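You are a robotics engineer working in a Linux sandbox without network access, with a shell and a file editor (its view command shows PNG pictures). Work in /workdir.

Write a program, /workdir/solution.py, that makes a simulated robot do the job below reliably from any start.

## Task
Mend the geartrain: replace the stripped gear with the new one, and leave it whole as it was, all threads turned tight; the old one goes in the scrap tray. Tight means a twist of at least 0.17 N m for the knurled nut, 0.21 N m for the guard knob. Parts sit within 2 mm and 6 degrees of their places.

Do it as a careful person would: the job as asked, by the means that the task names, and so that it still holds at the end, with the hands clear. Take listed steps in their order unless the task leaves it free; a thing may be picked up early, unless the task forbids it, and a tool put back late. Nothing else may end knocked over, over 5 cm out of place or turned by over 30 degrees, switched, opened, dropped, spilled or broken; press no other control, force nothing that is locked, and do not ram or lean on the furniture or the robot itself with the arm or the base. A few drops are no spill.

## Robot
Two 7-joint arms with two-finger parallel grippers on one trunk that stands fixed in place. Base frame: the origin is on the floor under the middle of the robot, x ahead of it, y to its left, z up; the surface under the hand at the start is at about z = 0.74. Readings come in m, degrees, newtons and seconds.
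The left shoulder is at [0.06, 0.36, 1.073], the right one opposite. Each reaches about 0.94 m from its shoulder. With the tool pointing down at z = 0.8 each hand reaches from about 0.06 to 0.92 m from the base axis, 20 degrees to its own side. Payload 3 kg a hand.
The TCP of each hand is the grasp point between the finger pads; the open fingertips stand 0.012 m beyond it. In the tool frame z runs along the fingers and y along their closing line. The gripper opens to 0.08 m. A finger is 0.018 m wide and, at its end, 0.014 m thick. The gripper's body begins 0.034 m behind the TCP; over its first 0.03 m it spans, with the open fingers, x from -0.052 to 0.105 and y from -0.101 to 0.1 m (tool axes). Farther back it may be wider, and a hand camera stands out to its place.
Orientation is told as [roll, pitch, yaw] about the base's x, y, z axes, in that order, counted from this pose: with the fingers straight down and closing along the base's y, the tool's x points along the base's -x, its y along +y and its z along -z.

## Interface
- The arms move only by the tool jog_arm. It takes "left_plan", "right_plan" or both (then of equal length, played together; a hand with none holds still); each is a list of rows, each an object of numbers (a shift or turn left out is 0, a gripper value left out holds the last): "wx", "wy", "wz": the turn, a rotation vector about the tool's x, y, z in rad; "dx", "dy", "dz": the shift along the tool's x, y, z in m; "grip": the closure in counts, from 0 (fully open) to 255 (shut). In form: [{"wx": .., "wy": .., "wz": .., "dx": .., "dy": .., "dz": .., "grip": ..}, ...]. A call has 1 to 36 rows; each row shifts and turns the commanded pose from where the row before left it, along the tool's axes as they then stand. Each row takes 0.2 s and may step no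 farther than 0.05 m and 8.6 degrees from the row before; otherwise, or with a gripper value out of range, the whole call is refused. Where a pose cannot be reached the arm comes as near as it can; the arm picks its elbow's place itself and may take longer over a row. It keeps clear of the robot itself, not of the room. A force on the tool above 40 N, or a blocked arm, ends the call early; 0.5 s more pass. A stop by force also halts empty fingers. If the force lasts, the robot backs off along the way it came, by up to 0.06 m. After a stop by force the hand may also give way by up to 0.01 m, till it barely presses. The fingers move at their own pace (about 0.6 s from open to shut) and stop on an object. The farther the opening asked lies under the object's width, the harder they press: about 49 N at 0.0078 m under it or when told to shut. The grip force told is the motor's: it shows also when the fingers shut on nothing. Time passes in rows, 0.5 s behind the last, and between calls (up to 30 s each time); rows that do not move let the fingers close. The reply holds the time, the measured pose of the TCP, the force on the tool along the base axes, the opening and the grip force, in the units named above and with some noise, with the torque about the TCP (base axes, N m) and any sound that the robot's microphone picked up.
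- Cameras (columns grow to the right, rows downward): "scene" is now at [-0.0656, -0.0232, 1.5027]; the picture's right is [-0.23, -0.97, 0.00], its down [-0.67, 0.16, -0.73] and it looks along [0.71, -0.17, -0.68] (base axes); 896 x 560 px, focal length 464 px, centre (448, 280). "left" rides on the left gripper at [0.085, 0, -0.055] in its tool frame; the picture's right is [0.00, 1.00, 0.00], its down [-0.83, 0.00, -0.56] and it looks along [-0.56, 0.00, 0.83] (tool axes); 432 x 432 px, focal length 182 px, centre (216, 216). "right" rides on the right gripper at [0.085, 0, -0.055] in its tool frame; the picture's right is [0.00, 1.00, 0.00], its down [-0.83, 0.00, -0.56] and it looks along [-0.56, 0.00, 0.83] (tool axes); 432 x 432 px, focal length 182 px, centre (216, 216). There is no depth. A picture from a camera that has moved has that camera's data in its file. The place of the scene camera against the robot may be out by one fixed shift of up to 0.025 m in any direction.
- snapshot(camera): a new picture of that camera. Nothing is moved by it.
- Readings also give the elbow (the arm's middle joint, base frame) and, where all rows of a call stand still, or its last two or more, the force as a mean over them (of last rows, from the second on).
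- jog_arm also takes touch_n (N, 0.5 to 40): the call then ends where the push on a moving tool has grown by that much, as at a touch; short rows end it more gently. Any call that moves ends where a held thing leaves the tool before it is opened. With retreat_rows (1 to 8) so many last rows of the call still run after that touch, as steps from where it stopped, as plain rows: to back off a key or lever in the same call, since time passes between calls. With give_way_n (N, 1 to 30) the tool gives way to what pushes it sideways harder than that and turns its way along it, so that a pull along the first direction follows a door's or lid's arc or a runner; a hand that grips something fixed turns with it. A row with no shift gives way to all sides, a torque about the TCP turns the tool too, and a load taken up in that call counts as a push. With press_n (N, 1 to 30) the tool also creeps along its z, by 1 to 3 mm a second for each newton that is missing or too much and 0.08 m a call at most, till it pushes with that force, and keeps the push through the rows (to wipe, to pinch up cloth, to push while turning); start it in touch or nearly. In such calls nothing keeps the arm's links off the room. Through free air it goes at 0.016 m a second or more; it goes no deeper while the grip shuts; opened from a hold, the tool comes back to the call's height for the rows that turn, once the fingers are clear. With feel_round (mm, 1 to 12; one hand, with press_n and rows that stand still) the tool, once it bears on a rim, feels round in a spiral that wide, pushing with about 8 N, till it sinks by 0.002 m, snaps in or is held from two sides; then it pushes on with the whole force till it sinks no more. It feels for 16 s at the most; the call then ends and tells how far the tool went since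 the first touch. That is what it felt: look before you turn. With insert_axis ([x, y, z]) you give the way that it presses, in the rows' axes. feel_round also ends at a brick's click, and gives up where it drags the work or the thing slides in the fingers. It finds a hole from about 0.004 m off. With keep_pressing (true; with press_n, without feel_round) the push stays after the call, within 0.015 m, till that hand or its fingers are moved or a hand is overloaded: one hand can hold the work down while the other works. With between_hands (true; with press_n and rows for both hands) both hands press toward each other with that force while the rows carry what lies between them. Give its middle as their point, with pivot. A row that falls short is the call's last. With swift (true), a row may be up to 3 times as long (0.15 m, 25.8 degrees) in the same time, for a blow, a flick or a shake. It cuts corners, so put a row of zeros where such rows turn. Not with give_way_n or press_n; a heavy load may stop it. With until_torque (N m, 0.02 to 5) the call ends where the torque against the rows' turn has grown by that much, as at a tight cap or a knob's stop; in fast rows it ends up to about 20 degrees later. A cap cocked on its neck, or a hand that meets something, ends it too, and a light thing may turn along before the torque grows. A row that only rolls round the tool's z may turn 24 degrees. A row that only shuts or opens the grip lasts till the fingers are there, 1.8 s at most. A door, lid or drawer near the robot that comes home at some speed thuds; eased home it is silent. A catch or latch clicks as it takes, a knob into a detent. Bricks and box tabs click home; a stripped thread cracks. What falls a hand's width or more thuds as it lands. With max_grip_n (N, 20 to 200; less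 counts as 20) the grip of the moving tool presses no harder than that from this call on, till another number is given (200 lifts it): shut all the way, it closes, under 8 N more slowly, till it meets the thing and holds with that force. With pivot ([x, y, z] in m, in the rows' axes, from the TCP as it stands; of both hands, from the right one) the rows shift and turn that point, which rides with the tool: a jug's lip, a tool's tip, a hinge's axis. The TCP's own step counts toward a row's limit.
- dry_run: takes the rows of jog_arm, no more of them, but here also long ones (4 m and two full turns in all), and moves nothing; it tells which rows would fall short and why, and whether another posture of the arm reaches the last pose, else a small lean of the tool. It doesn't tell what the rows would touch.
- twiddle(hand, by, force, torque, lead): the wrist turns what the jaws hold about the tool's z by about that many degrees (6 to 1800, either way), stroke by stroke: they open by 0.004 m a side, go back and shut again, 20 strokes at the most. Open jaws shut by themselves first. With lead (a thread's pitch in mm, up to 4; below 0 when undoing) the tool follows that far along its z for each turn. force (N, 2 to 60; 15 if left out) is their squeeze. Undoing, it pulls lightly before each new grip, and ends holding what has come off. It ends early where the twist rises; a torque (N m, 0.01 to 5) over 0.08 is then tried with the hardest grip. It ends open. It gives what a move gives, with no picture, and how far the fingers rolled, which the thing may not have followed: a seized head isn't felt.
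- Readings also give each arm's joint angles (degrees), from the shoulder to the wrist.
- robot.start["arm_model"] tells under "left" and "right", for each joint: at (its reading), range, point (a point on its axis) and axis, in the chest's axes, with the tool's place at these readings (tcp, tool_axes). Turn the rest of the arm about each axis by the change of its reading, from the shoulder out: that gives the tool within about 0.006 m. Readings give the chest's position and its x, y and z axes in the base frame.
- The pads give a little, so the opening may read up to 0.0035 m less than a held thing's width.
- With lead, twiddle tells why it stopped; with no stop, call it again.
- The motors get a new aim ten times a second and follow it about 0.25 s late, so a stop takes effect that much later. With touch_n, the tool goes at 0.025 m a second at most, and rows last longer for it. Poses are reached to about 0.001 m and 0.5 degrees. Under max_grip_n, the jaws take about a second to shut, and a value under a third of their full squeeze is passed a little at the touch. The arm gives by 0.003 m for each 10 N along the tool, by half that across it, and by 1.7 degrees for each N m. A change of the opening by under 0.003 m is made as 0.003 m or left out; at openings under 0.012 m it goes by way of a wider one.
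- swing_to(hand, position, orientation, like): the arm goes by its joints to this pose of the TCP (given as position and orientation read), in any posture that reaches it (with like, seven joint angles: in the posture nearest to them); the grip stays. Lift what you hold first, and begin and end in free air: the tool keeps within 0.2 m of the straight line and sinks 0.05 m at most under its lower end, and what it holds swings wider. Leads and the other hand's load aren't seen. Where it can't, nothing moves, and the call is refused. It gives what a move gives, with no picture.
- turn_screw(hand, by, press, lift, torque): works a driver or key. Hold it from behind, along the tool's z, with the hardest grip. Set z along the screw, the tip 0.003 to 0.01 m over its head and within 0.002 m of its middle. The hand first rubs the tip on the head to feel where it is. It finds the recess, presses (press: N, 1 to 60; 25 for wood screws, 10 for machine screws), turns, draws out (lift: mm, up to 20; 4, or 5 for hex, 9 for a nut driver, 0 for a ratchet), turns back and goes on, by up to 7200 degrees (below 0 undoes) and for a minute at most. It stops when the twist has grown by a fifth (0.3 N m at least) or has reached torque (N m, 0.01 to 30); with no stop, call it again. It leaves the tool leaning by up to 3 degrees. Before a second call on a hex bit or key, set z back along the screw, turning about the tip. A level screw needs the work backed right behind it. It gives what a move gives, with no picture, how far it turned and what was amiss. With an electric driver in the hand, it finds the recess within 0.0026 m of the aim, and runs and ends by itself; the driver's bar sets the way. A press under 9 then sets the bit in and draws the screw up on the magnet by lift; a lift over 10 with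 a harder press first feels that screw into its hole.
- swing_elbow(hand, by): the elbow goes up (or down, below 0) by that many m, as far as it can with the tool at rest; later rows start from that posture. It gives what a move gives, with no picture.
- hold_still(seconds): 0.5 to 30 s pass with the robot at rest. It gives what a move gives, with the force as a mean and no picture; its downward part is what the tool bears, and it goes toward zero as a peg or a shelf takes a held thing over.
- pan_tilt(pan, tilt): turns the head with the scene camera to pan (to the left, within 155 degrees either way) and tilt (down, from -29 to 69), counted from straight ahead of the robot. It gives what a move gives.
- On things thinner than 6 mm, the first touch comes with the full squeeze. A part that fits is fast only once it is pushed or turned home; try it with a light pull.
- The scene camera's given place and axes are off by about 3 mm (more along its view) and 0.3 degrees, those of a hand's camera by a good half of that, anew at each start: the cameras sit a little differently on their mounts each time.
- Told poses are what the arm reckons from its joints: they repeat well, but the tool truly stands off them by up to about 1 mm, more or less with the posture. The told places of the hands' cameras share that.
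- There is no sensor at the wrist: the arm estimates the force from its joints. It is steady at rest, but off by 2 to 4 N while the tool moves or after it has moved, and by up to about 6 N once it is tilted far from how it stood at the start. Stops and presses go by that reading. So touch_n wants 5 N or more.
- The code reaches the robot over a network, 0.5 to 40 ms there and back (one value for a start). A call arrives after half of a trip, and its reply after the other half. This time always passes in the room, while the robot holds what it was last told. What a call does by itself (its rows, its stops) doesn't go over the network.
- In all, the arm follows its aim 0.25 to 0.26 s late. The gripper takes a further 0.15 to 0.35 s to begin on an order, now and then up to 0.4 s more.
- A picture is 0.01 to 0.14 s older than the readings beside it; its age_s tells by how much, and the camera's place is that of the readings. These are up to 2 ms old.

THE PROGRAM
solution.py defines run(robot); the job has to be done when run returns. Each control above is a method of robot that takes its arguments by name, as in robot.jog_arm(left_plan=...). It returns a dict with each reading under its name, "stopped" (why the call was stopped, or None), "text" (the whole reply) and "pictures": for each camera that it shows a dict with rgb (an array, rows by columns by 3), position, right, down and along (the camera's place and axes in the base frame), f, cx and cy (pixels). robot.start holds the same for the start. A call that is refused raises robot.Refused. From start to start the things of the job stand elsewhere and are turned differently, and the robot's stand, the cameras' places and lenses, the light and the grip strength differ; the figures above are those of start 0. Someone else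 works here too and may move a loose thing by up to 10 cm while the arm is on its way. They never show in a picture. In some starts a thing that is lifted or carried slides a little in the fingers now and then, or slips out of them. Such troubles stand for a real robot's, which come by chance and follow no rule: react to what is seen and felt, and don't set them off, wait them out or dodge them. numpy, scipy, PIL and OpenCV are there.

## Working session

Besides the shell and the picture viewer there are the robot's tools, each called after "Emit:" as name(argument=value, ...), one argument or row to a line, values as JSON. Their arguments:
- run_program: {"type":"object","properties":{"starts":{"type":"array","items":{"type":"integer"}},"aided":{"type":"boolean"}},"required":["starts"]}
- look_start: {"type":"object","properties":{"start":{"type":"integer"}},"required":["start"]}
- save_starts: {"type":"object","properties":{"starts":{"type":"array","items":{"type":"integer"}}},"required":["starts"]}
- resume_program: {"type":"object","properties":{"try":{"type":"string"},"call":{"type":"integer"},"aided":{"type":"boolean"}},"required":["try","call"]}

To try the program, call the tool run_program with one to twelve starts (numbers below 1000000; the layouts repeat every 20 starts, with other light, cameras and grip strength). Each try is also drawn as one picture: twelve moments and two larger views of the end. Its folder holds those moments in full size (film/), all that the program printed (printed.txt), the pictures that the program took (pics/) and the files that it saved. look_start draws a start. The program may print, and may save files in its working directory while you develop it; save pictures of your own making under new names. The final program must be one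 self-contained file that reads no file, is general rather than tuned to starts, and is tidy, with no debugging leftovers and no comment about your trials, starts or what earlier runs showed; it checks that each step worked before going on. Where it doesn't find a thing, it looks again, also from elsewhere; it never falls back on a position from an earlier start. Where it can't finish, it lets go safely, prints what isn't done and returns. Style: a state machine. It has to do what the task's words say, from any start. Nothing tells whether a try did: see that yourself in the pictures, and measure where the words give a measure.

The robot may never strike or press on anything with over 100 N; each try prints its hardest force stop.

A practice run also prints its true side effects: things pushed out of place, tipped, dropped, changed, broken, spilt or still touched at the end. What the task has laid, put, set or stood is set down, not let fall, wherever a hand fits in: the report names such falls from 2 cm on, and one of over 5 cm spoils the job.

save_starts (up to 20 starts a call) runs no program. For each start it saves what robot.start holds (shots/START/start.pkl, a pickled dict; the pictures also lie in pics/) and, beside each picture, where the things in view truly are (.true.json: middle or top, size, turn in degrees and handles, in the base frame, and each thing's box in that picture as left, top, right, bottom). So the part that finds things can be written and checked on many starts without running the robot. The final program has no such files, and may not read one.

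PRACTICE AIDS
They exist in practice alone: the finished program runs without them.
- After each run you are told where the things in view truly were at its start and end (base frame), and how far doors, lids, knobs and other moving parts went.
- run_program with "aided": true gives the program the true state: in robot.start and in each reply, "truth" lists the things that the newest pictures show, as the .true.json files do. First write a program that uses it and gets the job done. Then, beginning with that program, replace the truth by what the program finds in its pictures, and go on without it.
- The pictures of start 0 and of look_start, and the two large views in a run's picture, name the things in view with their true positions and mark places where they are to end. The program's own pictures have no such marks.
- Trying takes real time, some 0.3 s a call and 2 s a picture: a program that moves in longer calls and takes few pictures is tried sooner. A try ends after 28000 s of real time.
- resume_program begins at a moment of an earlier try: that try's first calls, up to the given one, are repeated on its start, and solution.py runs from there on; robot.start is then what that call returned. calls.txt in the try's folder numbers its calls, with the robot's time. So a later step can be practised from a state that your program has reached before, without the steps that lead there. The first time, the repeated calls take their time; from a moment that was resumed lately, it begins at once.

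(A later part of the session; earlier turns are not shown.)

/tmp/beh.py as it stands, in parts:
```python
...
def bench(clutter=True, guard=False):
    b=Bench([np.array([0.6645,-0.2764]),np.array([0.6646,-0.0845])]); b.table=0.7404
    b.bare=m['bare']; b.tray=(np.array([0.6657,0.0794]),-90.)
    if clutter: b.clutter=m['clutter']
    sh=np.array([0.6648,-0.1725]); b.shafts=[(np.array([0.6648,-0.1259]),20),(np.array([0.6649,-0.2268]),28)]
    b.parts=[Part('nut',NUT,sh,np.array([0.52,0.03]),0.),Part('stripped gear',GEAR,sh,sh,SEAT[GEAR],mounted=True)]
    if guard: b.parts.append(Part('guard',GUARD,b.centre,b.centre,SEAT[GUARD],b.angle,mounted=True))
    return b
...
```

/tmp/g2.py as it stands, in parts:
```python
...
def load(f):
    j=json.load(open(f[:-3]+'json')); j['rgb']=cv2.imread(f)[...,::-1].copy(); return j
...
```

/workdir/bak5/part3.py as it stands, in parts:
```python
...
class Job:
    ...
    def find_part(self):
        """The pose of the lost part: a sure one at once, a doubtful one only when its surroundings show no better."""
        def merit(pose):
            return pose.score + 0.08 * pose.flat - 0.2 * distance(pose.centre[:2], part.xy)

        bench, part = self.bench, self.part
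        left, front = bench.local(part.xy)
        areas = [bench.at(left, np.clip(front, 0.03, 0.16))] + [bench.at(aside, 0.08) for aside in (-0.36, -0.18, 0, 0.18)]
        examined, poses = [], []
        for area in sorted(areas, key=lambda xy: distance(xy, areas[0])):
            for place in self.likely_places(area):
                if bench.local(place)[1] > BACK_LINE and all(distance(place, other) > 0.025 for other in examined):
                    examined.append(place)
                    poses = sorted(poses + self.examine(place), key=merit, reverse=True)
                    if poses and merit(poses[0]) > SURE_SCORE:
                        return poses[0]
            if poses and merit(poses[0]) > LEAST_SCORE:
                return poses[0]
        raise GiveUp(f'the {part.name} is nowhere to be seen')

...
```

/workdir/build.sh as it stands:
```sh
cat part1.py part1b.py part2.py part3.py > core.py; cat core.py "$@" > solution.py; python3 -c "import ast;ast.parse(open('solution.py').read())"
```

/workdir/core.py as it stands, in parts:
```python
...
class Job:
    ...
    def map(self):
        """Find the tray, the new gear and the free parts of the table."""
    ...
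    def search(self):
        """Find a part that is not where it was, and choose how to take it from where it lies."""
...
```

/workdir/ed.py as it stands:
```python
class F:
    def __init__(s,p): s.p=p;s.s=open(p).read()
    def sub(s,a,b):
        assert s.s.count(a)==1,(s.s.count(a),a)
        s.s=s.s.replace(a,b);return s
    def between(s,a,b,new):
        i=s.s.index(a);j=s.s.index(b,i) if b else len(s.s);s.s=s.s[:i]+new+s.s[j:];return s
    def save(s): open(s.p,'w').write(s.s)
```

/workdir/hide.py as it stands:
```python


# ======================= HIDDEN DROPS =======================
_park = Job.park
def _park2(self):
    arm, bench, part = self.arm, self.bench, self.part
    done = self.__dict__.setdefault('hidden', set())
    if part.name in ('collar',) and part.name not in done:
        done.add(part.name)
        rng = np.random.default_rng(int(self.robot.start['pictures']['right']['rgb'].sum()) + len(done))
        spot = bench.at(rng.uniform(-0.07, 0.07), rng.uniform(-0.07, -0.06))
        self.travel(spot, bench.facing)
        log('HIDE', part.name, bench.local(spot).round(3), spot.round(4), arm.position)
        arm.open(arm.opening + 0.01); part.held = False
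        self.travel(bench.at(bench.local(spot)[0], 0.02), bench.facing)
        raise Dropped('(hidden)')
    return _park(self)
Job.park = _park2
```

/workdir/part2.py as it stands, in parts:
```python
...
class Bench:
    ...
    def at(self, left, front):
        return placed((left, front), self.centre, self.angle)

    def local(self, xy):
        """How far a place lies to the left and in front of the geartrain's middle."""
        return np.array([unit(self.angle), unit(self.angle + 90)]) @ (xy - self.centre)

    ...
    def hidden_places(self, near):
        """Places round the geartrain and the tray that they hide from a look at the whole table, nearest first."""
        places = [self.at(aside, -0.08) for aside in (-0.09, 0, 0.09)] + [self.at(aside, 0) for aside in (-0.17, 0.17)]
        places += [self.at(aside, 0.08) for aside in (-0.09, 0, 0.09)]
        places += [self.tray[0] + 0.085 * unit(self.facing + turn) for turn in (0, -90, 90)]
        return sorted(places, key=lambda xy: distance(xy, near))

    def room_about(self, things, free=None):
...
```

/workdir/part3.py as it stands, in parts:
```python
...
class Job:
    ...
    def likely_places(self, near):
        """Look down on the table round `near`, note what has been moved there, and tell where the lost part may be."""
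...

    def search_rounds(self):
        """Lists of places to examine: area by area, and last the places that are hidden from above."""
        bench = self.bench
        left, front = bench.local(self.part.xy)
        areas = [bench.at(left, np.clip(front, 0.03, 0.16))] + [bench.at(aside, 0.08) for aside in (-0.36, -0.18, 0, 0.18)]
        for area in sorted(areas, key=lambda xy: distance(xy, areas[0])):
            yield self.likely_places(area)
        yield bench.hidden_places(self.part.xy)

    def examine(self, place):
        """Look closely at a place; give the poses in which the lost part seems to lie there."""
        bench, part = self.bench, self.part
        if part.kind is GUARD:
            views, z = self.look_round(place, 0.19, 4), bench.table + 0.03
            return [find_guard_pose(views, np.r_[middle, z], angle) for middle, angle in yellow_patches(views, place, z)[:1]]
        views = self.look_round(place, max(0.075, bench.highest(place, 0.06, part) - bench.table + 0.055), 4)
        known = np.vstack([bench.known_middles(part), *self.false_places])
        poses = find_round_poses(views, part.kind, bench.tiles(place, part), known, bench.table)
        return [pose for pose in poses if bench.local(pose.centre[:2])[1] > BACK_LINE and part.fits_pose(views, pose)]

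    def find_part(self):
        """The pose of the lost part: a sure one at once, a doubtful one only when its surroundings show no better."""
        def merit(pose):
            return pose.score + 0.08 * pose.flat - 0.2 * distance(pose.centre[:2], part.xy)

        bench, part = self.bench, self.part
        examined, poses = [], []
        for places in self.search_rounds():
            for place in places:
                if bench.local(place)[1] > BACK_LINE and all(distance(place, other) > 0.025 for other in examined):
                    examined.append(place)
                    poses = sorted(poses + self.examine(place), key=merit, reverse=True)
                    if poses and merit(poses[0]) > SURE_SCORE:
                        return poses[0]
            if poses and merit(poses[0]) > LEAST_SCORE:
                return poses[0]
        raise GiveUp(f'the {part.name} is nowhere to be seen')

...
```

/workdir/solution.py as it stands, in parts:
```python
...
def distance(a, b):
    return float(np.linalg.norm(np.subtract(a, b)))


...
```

```bash
cd /workdir && export OMP_NUM_THREADS=1 && cat > /tmp/cl.py <<'E'
import glob, numpy as np, re
seen={}
for f in sorted(glob.glob('runs/*/map.npz')):
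    s=int(re.search(r'start(\d+)',f).group(1)); seen[s%20]=f
for k in sorted(seen):
    m=np.load(seen[k]); c=m['clutter']; d=c[:,:2]-m['centre']; front=-d[:,0]; left=d[:,1]
    near=(front>-0.112)
    a=near&(abs(left)<0.14); b=near&~a
    far=~near&(abs(left)<0.2)&(c[:,2]>0.01)
    print(k, seen[k][5:17], 'shadow n',a.sum(),'deepest %.3f'%(front[a].min() if a.any() else 0),'| side n',b.sum(), (np.round([left[b].min(),left[b].max(),c[b,2].max()],2).tolist() if b.any() else ''),'| nearest tall %.3f'%(front[far].max() if far.any() else -1))
E
python3 /tmp/cl.py
```

```text
0 024_start300 shadow n 87 deepest -0.110 | side n 14 [0.14, 0.33, 0.01] | nearest tall -0.142
1 038_start1/m shadow n 96 deepest -0.110 | side n 83 [0.14, 0.44, 0.05] | nearest tall -0.118
2 029_start302 shadow n 80 deepest -0.110 | side n 7 [0.31, 0.33, 0.01] | nearest tall -0.150
3 038_start3/m shadow n 78 deepest -0.094 | side n 4 [0.24, 0.25, 0.01] | nearest tall -0.166
4 029_start304 shadow n 78 deepest -0.094 | side n 10 [0.31, 0.43, 0.01] | nearest tall -0.158
5 018_start205 shadow n 79 deepest -0.094 | side n 39 [0.31, 0.45, 0.03] | nearest tall -0.150
6 038_start6/m shadow n 79 deepest -0.094 | side n 7 [0.31, 0.33, 0.01] | nearest tall -0.158
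7 017_start47/ shadow n 100 deepest -0.110 | side n 63 [0.14, 0.37, 0.06] | nearest tall -0.118
8 013_start8/m shadow n 79 deepest -0.094 | side n 7 [0.31, 0.33, 0.01] | nearest tall -0.134
9 017_start29/ shadow n 67 deepest -0.094 | side n 4 [0.31, 0.33, 0.01] | nearest tall -0.134
10 018_start210 shadow n 79 deepest -0.094 | side n 101 [0.21, 0.45, 0.08] | nearest tall -0.118
11 018_start211 shadow n 91 deepest -0.094 | side n 11 [0.22, 0.26, 0.02] | nearest tall -0.158
12 030_start312 shadow n 77 deepest -0.094 | side n 4 [0.31, 0.33, 0.01] | nearest tall -0.158
13 030_start313 shadow n 79 deepest -0.094 | side n 8 [0.18, 0.43, 0.01] | nearest tall -0.142
14 038_start14/ shadow n 79 deepest -0.094 | side n 4 [0.31, 0.33, 0.01] | nearest tall -0.134
15 030_start315 shadow n 90 deepest -0.094 | side n 7 [0.25, 0.27, 0.01] | nearest tall -0.142
16 030_start316 shadow n 90 deepest -0.094 | side n 7 [0.31, 0.33, 0.01] | nearest tall -0.158
17 030_start317 shadow n 82 deepest -0.110 | side n 70 [0.14, 0.45, 0.04] | nearest tall -0.118
18 030_start318 shadow n 79 deepest -0.094 | side n 7 [0.31, 0.33, 0.01] | nearest tall -0.134
19 030_start319 shadow n 79 deepest -0.094 | side n 7 [0.31, 0.33, 0.0] | nearest tall -0.166
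```

```bash
cd /workdir && sh build.sh dev.py hide.py
```

```text
(no output)
```

Emit:
run_program(
  starts=[1,6,14],
)

```text
start 1: the program ran to its end; ended at 1488 s after 894 calls; force stops 0; side effects: none; picture: runs/040_start1/film.png
truly, at the start (base frame, m): small gear middle [0.615, 0.024, 0.771], turned -90.0 degrees; thrust collar middle [0.615, 0.024, 0.786], turned -90.0 degrees; new gear middle [0.619, -0.242, 0.751], turned -174.0 degrees; thrust collar middle [0.615, -0.022, 0.786], turned -90.0 degrees; large gear middle [0.615, -0.076, 0.771], turned -90.0 degrees; thrust collar middle [0.615, -0.076, 0.786], turned -90.0 degrees; gear guard middle [0.615, -0.03, 0.828], turned -90.0 degrees; knurled nut middle [0.615, 0.024, 0.797], turned -90.0 degrees; knurled nut middle [0.615, -0.022, 0.797], turned -90.0 degrees; knurled nut middle [0.615, -0.076, 0.797], turned -90.0 degrees; guard knob middle [0.615, 0.066, 0.829], turned -90.0 degrees; guard knob middle [0.615, -0.126, 0.829], turned -90.0 degrees; stripped gear middle [0.615, -0.022, 0.771], turned -90.0 degrees; scrap tray top [0.62, 0.23, 0.744], turned -90.0 degrees; scrap tray middle [0.62, 0.23, 0.754], turned -90.0 degrees; gear leaflet middle [0.815, 0.288, 0.873], turned -94.0 degrees
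truly, at the end (base frame, m): small gear middle [0.615, 0.024, 0.771], turned -90.0 degrees; thrust collar middle [0.615, 0.024, 0.786], turned -90.0 degrees; new gear middle [0.615, -0.022, 0.771], turned -159.0 degrees; thrust collar middle [0.615, -0.021, 0.786], turned -128.0 degrees; large gear middle [0.615, -0.076, 0.771], turned -90.0 degrees; thrust collar middle [0.615, -0.076, 0.786], turned -90.0 degrees; gear guard middle [0.615, -0.029, 0.828], turned -90.0 degrees; knurled nut middle [0.615, 0.024, 0.797], turned -90.0 degrees; knurled nut middle [0.615, -0.022, 0.797], turned -66.0 degrees; knurled nut middle [0.615, -0.076, 0.797], turned -90.0 degrees; guard knob middle [0.615, 0.066, 0.829], turned -90.0 degrees; guard knob middle [0.615, -0.126, 0.829], turned -84.0 degrees; stripped gear middle [0.617, 0.229, 0.755], turned -135.0 degrees; scrap tray top [0.62, 0.23, 0.744], turned -90.0 degrees; scrap tray middle [0.62, 0.23, 0.754], turned -90.0 degrees
Park the collar: (hidden).
Fit the collar: it slipped out of the fingers.
The geartrain is mended and the stripped gear is in the scrap tray.

start 6: the program ran to its end; ended at 925 s after 548 calls; force stops 0; side effects: none; picture: runs/040_start6/film.png
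truly, at the start (base frame, m): small gear middle [0.665, -0.126, 0.771], turned -90.0 degrees; thrust collar middle [0.665, -0.126, 0.786], turned -90.0 degrees; new gear middle [0.569, -0.229, 0.751], turned 17.0 degrees; thrust collar middle [0.665, -0.172, 0.786], turned -90.0 degrees; large gear middle [0.665, -0.226, 0.771], turned -90.0 degrees; thrust collar middle [0.665, -0.226, 0.786], turned -90.0 degrees; gear guard middle [0.665, -0.18, 0.828], turned -90.0 degrees; knurled nut middle [0.665, -0.126, 0.797], turned -90.0 degrees; knurled nut middle [0.665, -0.172, 0.797], turned -90.0 degrees; knurled nut middle [0.665, -0.226, 0.797], turned -90.0 degrees; guard knob middle [0.665, -0.084, 0.829], turned -90.0 degrees; guard knob middle [0.665, -0.276, 0.829], turned -90.0 degrees; stripped gear middle [0.665, -0.172, 0.771], turned -90.0 degrees; scrap tray top [0.67, 0.08, 0.744], turned -90.0 degrees; scrap tray middle [0.67, 0.08, 0.754], turned -90.0 degrees
truly, at the end (base frame, m): small gear middle [0.665, -0.126, 0.771], turned -90.0 degrees; thrust collar middle [0.665, -0.126, 0.786], turned -90.0 degrees; new gear middle [0.569, -0.229, 0.751], turned 17.0 degrees; thrust collar middle [0.73, -0.224, 0.744], turned -149.0 degrees; large gear middle [0.665, -0.226, 0.771], turned -90.0 degrees; thrust collar middle [0.665, -0.226, 0.786], turned -90.0 degrees; gear guard middle [0.5, -0.18, 0.754], turned -90.0 degrees; knurled nut middle [0.665, -0.126, 0.797], turned -90.0 degrees; knurled nut middle [0.527, 0.03, 0.746], turned 173.0 degrees; knurled nut middle [0.665, -0.226, 0.797], turned -90.0 degrees; guard knob middle [0.5, -0.019, 0.749], turned 158.0 degrees; guard knob middle [0.5, -0.34, 0.749], turned 174.0 degrees; stripped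 gear middle [0.665, -0.172, 0.771], turned -90.0 degrees; scrap tray top [0.67, 0.08, 0.744], turned -90.0 degrees; scrap tray middle [0.67, 0.08, 0.754], turned -90.0 degrees; pump leaflet middle [0.916, -0.4, 0.873], turned 90.0 degrees
Park the collar: (hidden).
Stopped, because the collar lies where the fingers cannot get at it. Not done: park the collar, scrap the stripped gear, fit the new gear, fit the collar, fit the nut, fit the guard, fit the right knob, fit the left knob.

start 14: the program ran to its end; ended at 2547 s after 1589 calls; force stops 0; side effects: none; picture: runs/040_start14/film.png
truly, at the start (base frame, m): small gear middle [0.665, -0.176, 0.771], turned -90.0 degrees; thrust collar middle [0.665, -0.176, 0.786], turned -90.0 degrees; new gear middle [0.584, -0.361, 0.751], turned -77.0 degrees; thrust collar middle [0.665, -0.222, 0.786], turned -90.0 degrees; large gear middle [0.665, -0.276, 0.771], turned -90.0 degrees; thrust collar middle [0.665, -0.276, 0.786], turned -90.0 degrees; gear guard middle [0.665, -0.23, 0.828], turned -90.0 degrees; knurled nut middle [0.665, -0.176, 0.797], turned -90.0 degrees; knurled nut middle [0.665, -0.222, 0.797], turned -90.0 degrees; knurled nut middle [0.665, -0.276, 0.797], turned -90.0 degrees; guard knob middle [0.665, -0.134, 0.829], turned -90.0 degrees; guard knob middle [0.665, -0.326, 0.829], turned -90.0 degrees; stripped gear middle [0.665, -0.222, 0.771], turned -90.0 degrees; scrap tray top [0.67, 0.03, 0.744], turned -90.0 degrees; scrap tray middle [0.67, 0.03, 0.754], turned -90.0 degrees; gear leaflet middle [0.893, 0.016, 0.873], turned -90.0 degrees
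truly, at the end (base frame, m): small gear middle [0.665, -0.176, 0.771], turned -90.0 degrees; thrust collar middle [0.665, -0.176, 0.786], turned -90.0 degrees; new gear middle [0.665, -0.222, 0.771], turned -21.0 degrees; thrust collar middle [0.665, -0.222, 0.786], turned -102.0 degrees; large gear middle [0.665, -0.276, 0.771], turned -90.0 degrees; thrust collar middle [0.665, -0.276, 0.786], turned -90.0 degrees; gear guard middle [0.665, -0.23, 0.828], turned -90.0 degrees; knurled nut middle [0.665, -0.176, 0.797], turned -90.0 degrees; knurled nut middle [0.665, -0.222, 0.797], turned -67.0 degrees; knurled nut middle [0.665, -0.276, 0.797], turned -90.0 degrees; guard knob middle [0.665, -0.134, 0.829], turned -72.0 degrees; guard knob middle [0.665, -0.326, 0.829], turned -84.0 degrees; stripped gear middle [0.656, 0.016, 0.755], turned -135.0 degrees; scrap tray top [0.658, 0.016, 0.744], turned -75.0 degrees; scrap tray middle [0.658, 0.016, 0.754], turned -75.0 degrees; fuse cover middle [0.62, 0.495, 0.776], turned -90.0 degrees
Park the collar: (hidden).
Seize the collar: the fingers did not close on it.
Seize the collar: the fingers did not close on it.
Seize the collar: the fingers did not close on it.
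Seize the collar: the fingers did not close on it.
Seize the collar: the fingers did not close on it.
The geartrain is mended and the stripped gear is in the scrap tray.
```

```bash
cd /workdir && grep -A100000 "^HIDE" runs/040_start14/log.txt | grep -E "HIDE|>> (find_part|plan_)|shut<seize|limit" | cut -c1-200;  grep "note_tray" runs/040_start14/log.txt | uniq -c | head; grep -A100000 "^HIDE" runs/040_start1/log.txt | grep -E "HIDE|>> (find_part|plan_)|shut<seize|limit" | cut -c1-200
```

```text
HIDE collar [ 0.062 -0.069] [ 0.7349 -0.1678] [ 0.7345 -0.1679  0.8106]
   >> find_part c [0.67, -0.0504, 0.7766] axis [0.0, 0.91, 0.42] tilt 65 score 0.67 cpu 26.5
   >> plan_grip p [0.67, -0.0504, 0.7766] o [0.0, 35.0, 90.0] w 0.0240 cpu 0.5
360 shut<seize<_run_module_as_main t 628.1 p [0.6695, -0.0506, 0.7776] o [-0.4, 34.9, 89.8] F [0.2, -0.4, 1.0] Tz -0.1 w 0.0 g 31.5   
   >> find_part c [0.692, -0.0403, 0.7558] axis [0.07, -0.93, -0.35] tilt 110 score 0.63 cpu 20.4
   >> plan_grip p [0.6923, -0.0443, 0.7558] o [0.0, 0.0, -85.0] w 0.0241 cpu 0.5
473 shut<seize<_run_module_as_main t 800.0 p [0.6929, -0.0446, 0.7557] o [-0.2, -0.1, -85.1] F [-0.9, -0.7, 0.3] Tz 0.06 w 0.0 g 32.8   
   >> find_part c [0.674, -0.0447, 0.7636] axis [0.02, 0.91, 0.41] tilt 66 score 0.64 cpu 17.4
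   >> plan_grip p [0.674, -0.0471, 0.7687] o [0.0, 20.0, 90.0] w 0.0241 cpu 0.6
574 shut<seize<_run_module_as_main t 952.3 p [0.6743, -0.0471, 0.7681] o [0.0, 20.1, 90.1] F [1.8, -0.8, -0.6] Tz 0.01 w 0.0 g 32.4   
   >> find_part c [0.6632, -0.0406, 0.757] axis [0.04, 0.91, 0.41] tilt 66 score 0.63 cpu 27.0
   >> plan_grip p [0.6666, -0.0459, 0.7655] o [-18.0, 9.0, -87.0] w 0.0239 cpu 0.6
711 shut<seize<_run_module_as_main t 1168.8 p [0.6666, -0.0461, 0.7654] o [-18.4, 9.5, -86.7] F [-0.7, 0.5, 2.4] Tz -0.06 w 0.0 g 32.7   
   >> find_part c [0.6774, -0.0391, 0.7546] axis [-0.0, 0.93, 0.38] tilt 68 score 0.65 cpu 29.0
   >> plan_grip p [0.6821, -0.0378, 0.7574] o [0.0, 15.0, 15.0] w 0.0178 cpu 0.9
869 shut<seize<_run_module_as_main t 1411.5 p [0.682, -0.0373, 0.7584] o [0.1, 15.1, 15.2] F [0.4, -0.6, 2.8] Tz 0.05 w 0.0031 g 41.4   
   >> find_part c [0.7346, -0.1699, 0.7438] axis [0.05, -0.03, 1.0] tilt 3 score 0.93 cpu 63.4
   >> plan_grip p [0.7306, -0.1703, 0.7536] o [0.0, 0.0, -175.0] w 0.0242 cpu 0.4
1211 shut<seize<_run_module_as_main t 1947.0 p [0.7305, -0.1693, 0.7535] o [0.1, -0.1, -175.1] F [0.9, 1.4, 0.5] Tz 0.05 w 0.0228 g 42.1   
   >> plan_release p [0.53, -0.4836, 0.7543] o [0.0, 0.0, -90.0] cpu 0.1
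   >> find_part c [0.5301, -0.4788, 0.7452] axis [-0.01, 0.02, 1.0] tilt 2 score 1.08 cpu 1.3
   >> plan_grip p [0.5301, -0.4788, 0.755] o [-0.0, -0.0, -5.0] w 0.0241 cpu 0.4
1245 shut<seize<_run_module_as_main t 2006.7 p [0.5302, -0.4785, 0.7554] o [0.0, -0.2, -5.1] F [0.3, 0.3, 0.5] Tz 0.06 w 0.0224 g 41.8   
   >> plan_release p [0.5263, -0.4796, 0.7545] o [0.0, 0.0, -90.0] cpu 0.1
   >> find_part c [0.5269, -0.4783, 0.745] axis [-0.03, -0.01, 1.0] tilt 2 score 1.07 cpu 1.6
      2    > note_tray True
      1    > note_tray False
      1    > note_tray True
      3    > note_tray False
      4    > note_tray True
      2    > note_tray False
      4    > note_tray True
      1    > note_tray False
      2    > note_tray True
      1    > note_tray False
HIDE collar [-0.064 -0.068] [ 0.683  -0.0935] [ 0.6827 -0.0938  0.8106]
   >> find_part c [0.6831, -0.093, 0.7456] axis [-0.0, 0.03, 1.0] tilt 2 score 0.86 cpu 49.4
   >> plan_grip p [0.6791, -0.0927, 0.7553] o [0.0, 0.0, 175.0] w 0.0242 cpu 0.3
516 shut<seize<_run_module_as_main t 887.0 p [0.6787, -0.0927, 0.7552] o [-0.2, 0.3, 175.2] F [0.3, 1.9, -0.2] Tz 0.0 w 0.0224 g 47.0   
   >> plan_release p [0.4789, -0.2757, 0.7542] o [0.0, 0.0, 105.0] cpu 0.1
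   >> find_part c [0.4786, -0.2799, 0.7444] axis [0.04, -0.0, 1.0] tilt 2 score 1.01 cpu 2.1
   >> find_part c [0.5379, -0.0536, 0.744] axis [0.04, 0.03, 1.0] tilt 3 score 1.07 cpu 2.7
```

```bash
cd /workdir && python3 - <<'E'
from ed import F
F('part2.py').sub('''        """Places round the geartrain and the tray that they hide from a look at the whole table, nearest first."""
''','''        """Places close to the geartrain and the tray, which these hide from a look at the whole table."""
''').sub('''        return sorted(places, key=lambda xy: distance(xy, near))
''','''        return sorted((xy for xy in places if distance(xy, near) < 0.2), key=lambda xy: distance(xy, near))
''').save()
F('part3.py').between('''    def search_rounds(self):''','''    def examine(self, place):''','').sub('''        examined, poses = [], []
        for places in self.search_rounds():
            for place in places:
''','''        left, front = bench.local(part.xy)
        areas = [bench.at(left, np.clip(front, 0.03, 0.16))] + [bench.at(aside, 0.08) for aside in (-0.36, -0.18, 0, 0.18)]
        examined, poses = [], []
        for area in sorted(areas, key=lambda xy: distance(xy, areas[0])):
            for place in self.likely_places(area) + bench.hidden_places(area):
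''').save()
E
sh build.sh && diff bak5/solution.py solution.py; sh build.sh dev.py hide.py
```

```text
940,941c940,943
<         """Places at which round things other than the given part stand."""
<         middles = [part.pose(self.table).centre for part in self.parts if part.kind is not GUARD and part is not apart_from]
---
>         """Places along the axes of the round things other than the given part."""
>         middles = [np.r_[part.xy, self.table + part.foot + level] for part in self.parts
>                    if part.kind is not GUARD and part is not apart_from
>                    for level in np.linspace(0.004, part.kind.height - 0.004, 4)]
965c967
<         things = [self.at(aside, 0) for aside in (-0.09, 0, 0.09)] + [self.tray[0]]
---
>         things = [part.xy, self.tray[0]] + [self.at(aside, 0) for aside in (-0.09, 0, 0.09)]
970a973,979
>     def hidden_places(self, near):
>         """Places close to the geartrain and the tray, which these hide from a look at the whole table."""
>         places = [self.at(aside, -0.08) for aside in (-0.09, 0, 0.09)] + [self.at(aside, 0) for aside in (-0.17, 0.17)]
>         places += [self.at(aside, 0.08) for aside in (-0.09, 0, 0.09)]
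>         places += [self.tray[0] + 0.085 * unit(self.facing + turn) for turn in (0, -90, 90)]
>         return sorted((xy for xy in places if distance(xy, near) < 0.2), key=lambda xy: distance(xy, near))
> 
1258c1267
<             for place in self.likely_places(area):
---
>             for place in self.likely_places(area) + bench.hidden_places(area):
```

Emit:
run_program(
  starts=[14,9],
)

```text
start 14: the program ran to its end; ended at 1240 s after 748 calls; force stops 0; side effects: none; picture: runs/041_start14/film.png
truly, at the start (base frame, m): small gear middle [0.665, -0.176, 0.771], turned -90.0 degrees; thrust collar middle [0.665, -0.176, 0.786], turned -90.0 degrees; new gear middle [0.584, -0.361, 0.751], turned -77.0 degrees; thrust collar middle [0.665, -0.222, 0.786], turned -90.0 degrees; large gear middle [0.665, -0.276, 0.771], turned -90.0 degrees; thrust collar middle [0.665, -0.276, 0.786], turned -90.0 degrees; gear guard middle [0.665, -0.23, 0.828], turned -90.0 degrees; knurled nut middle [0.665, -0.176, 0.797], turned -90.0 degrees; knurled nut middle [0.665, -0.222, 0.797], turned -90.0 degrees; knurled nut middle [0.665, -0.276, 0.797], turned -90.0 degrees; guard knob middle [0.665, -0.134, 0.829], turned -90.0 degrees; guard knob middle [0.665, -0.326, 0.829], turned -90.0 degrees; stripped gear middle [0.665, -0.222, 0.771], turned -90.0 degrees; scrap tray top [0.67, 0.03, 0.744], turned -90.0 degrees; scrap tray middle [0.67, 0.03, 0.754], turned -90.0 degrees; gear leaflet middle [0.893, 0.016, 0.873], turned -90.0 degrees
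truly, at the end (base frame, m): small gear middle [0.665, -0.176, 0.771], turned -90.0 degrees; thrust collar middle [0.665, -0.176, 0.786], turned -90.0 degrees; new gear middle [0.665, -0.222, 0.771], turned -20.0 degrees; thrust collar middle [0.665, -0.222, 0.786], turned -11.0 degrees; large gear middle [0.665, -0.276, 0.771], turned -90.0 degrees; thrust collar middle [0.665, -0.276, 0.786], turned -90.0 degrees; gear guard middle [0.665, -0.231, 0.828], turned -90.0 degrees; knurled nut middle [0.665, -0.176, 0.797], turned -90.0 degrees; knurled nut middle [0.665, -0.222, 0.797], turned -67.0 degrees; knurled nut middle [0.665, -0.276, 0.797], turned -90.0 degrees; guard knob middle [0.665, -0.134, 0.829], turned -68.0 degrees; guard knob middle [0.665, -0.326, 0.829], turned -77.0 degrees; stripped gear middle [0.669, 0.029, 0.755], turned -135.0 degrees; scrap tray top [0.67, 0.03, 0.744], turned -90.0 degrees; scrap tray middle [0.67, 0.03, 0.754], turned -90.0 degrees; fuse cover middle [0.62, 0.495, 0.776], turned -90.0 degrees
Park the collar: (hidden).
The geartrain is mended and the stripped gear is in the scrap tray.

start 9: the program ran to its end; ended at 618 s after 357 calls; force stops 0; side effects: none; picture: runs/041_start9/film.png
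truly, at the start (base frame, m): small gear middle [0.715, -0.076, 0.771], turned -90.0 degrees; thrust collar middle [0.715, -0.076, 0.786], turned -90.0 degrees; new gear middle [0.794, -0.277, 0.751], turned 60.0 degrees; thrust collar middle [0.715, -0.122, 0.786], turned -90.0 degrees; large gear middle [0.715, -0.176, 0.771], turned -90.0 degrees; thrust collar middle [0.715, -0.176, 0.786], turned -90.0 degrees; gear guard middle [0.715, -0.13, 0.828], turned -90.0 degrees; knurled nut middle [0.715, -0.076, 0.797], turned -90.0 degrees; knurled nut middle [0.715, -0.122, 0.797], turned -90.0 degrees; knurled nut middle [0.715, -0.176, 0.797], turned -90.0 degrees; guard knob middle [0.715, -0.034, 0.829], turned -90.0 degrees; guard knob middle [0.715, -0.226, 0.829], turned -90.0 degrees; stripped gear middle [0.715, -0.122, 0.771], turned -90.0 degrees; scrap tray top [0.72, 0.13, 0.744], turned -90.0 degrees; scrap tray middle [0.72, 0.13, 0.754], turned -90.0 degrees; gear leaflet middle [0.942, 0.151, 0.873], turned -90.0 degrees
truly, at the end (base frame, m): small gear middle [0.715, -0.076, 0.771], turned -90.0 degrees; thrust collar middle [0.715, -0.076, 0.786], turned -90.0 degrees; new gear middle [0.794, -0.277, 0.751], turned 60.0 degrees; thrust collar middle [0.779, -0.119, 0.744], turned -145.0 degrees; large gear middle [0.715, -0.176, 0.771], turned -90.0 degrees; thrust collar middle [0.715, -0.176, 0.786], turned -90.0 degrees; gear guard middle [0.55, -0.131, 0.754], turned -90.0 degrees; knurled nut middle [0.715, -0.076, 0.797], turned -90.0 degrees; knurled nut middle [0.577, 0.081, 0.746], turned 173.0 degrees; knurled nut middle [0.715, -0.176, 0.797], turned -90.0 degrees; guard knob middle [0.55, 0.03, 0.749], turned 155.0 degrees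; guard knob middle [0.55, -0.29, 0.749], turned 171.0 degrees; stripped gear middle [0.715, -0.122, 0.771], turned -90.0 degrees; scrap tray top [0.72, 0.13, 0.744], turned -90.0 degrees; scrap tray middle [0.72, 0.13, 0.754], turned -90.0 degrees; pump leaflet middle [0.966, -0.35, 0.873], turned 90.0 degrees
Park the collar: (hidden).
Stopped, because the collar lies where the fingers cannot get at it. Not done: park the collar, scrap the stripped gear, fit the new gear, fit the collar, fit the nut, fit the guard, fit the right knob, fit the left knob.
```

```bash
cd /workdir && sh build.sh && mkdir -p bak6 && cp part*.py solution.py bak6/ && md5sum solution.py && grep -nE "open\(['\"]|pickle|import os|truth|DEV|log\(" solution.py | grep -v "np.log"; python3 -m pyflakes solution.py 2>/dev/null; tail -3 solution.py
```

```text
0d7036cc226e56d0c182cf529235b45b  solution.py

def run(robot):
    Job(robot).run()
```

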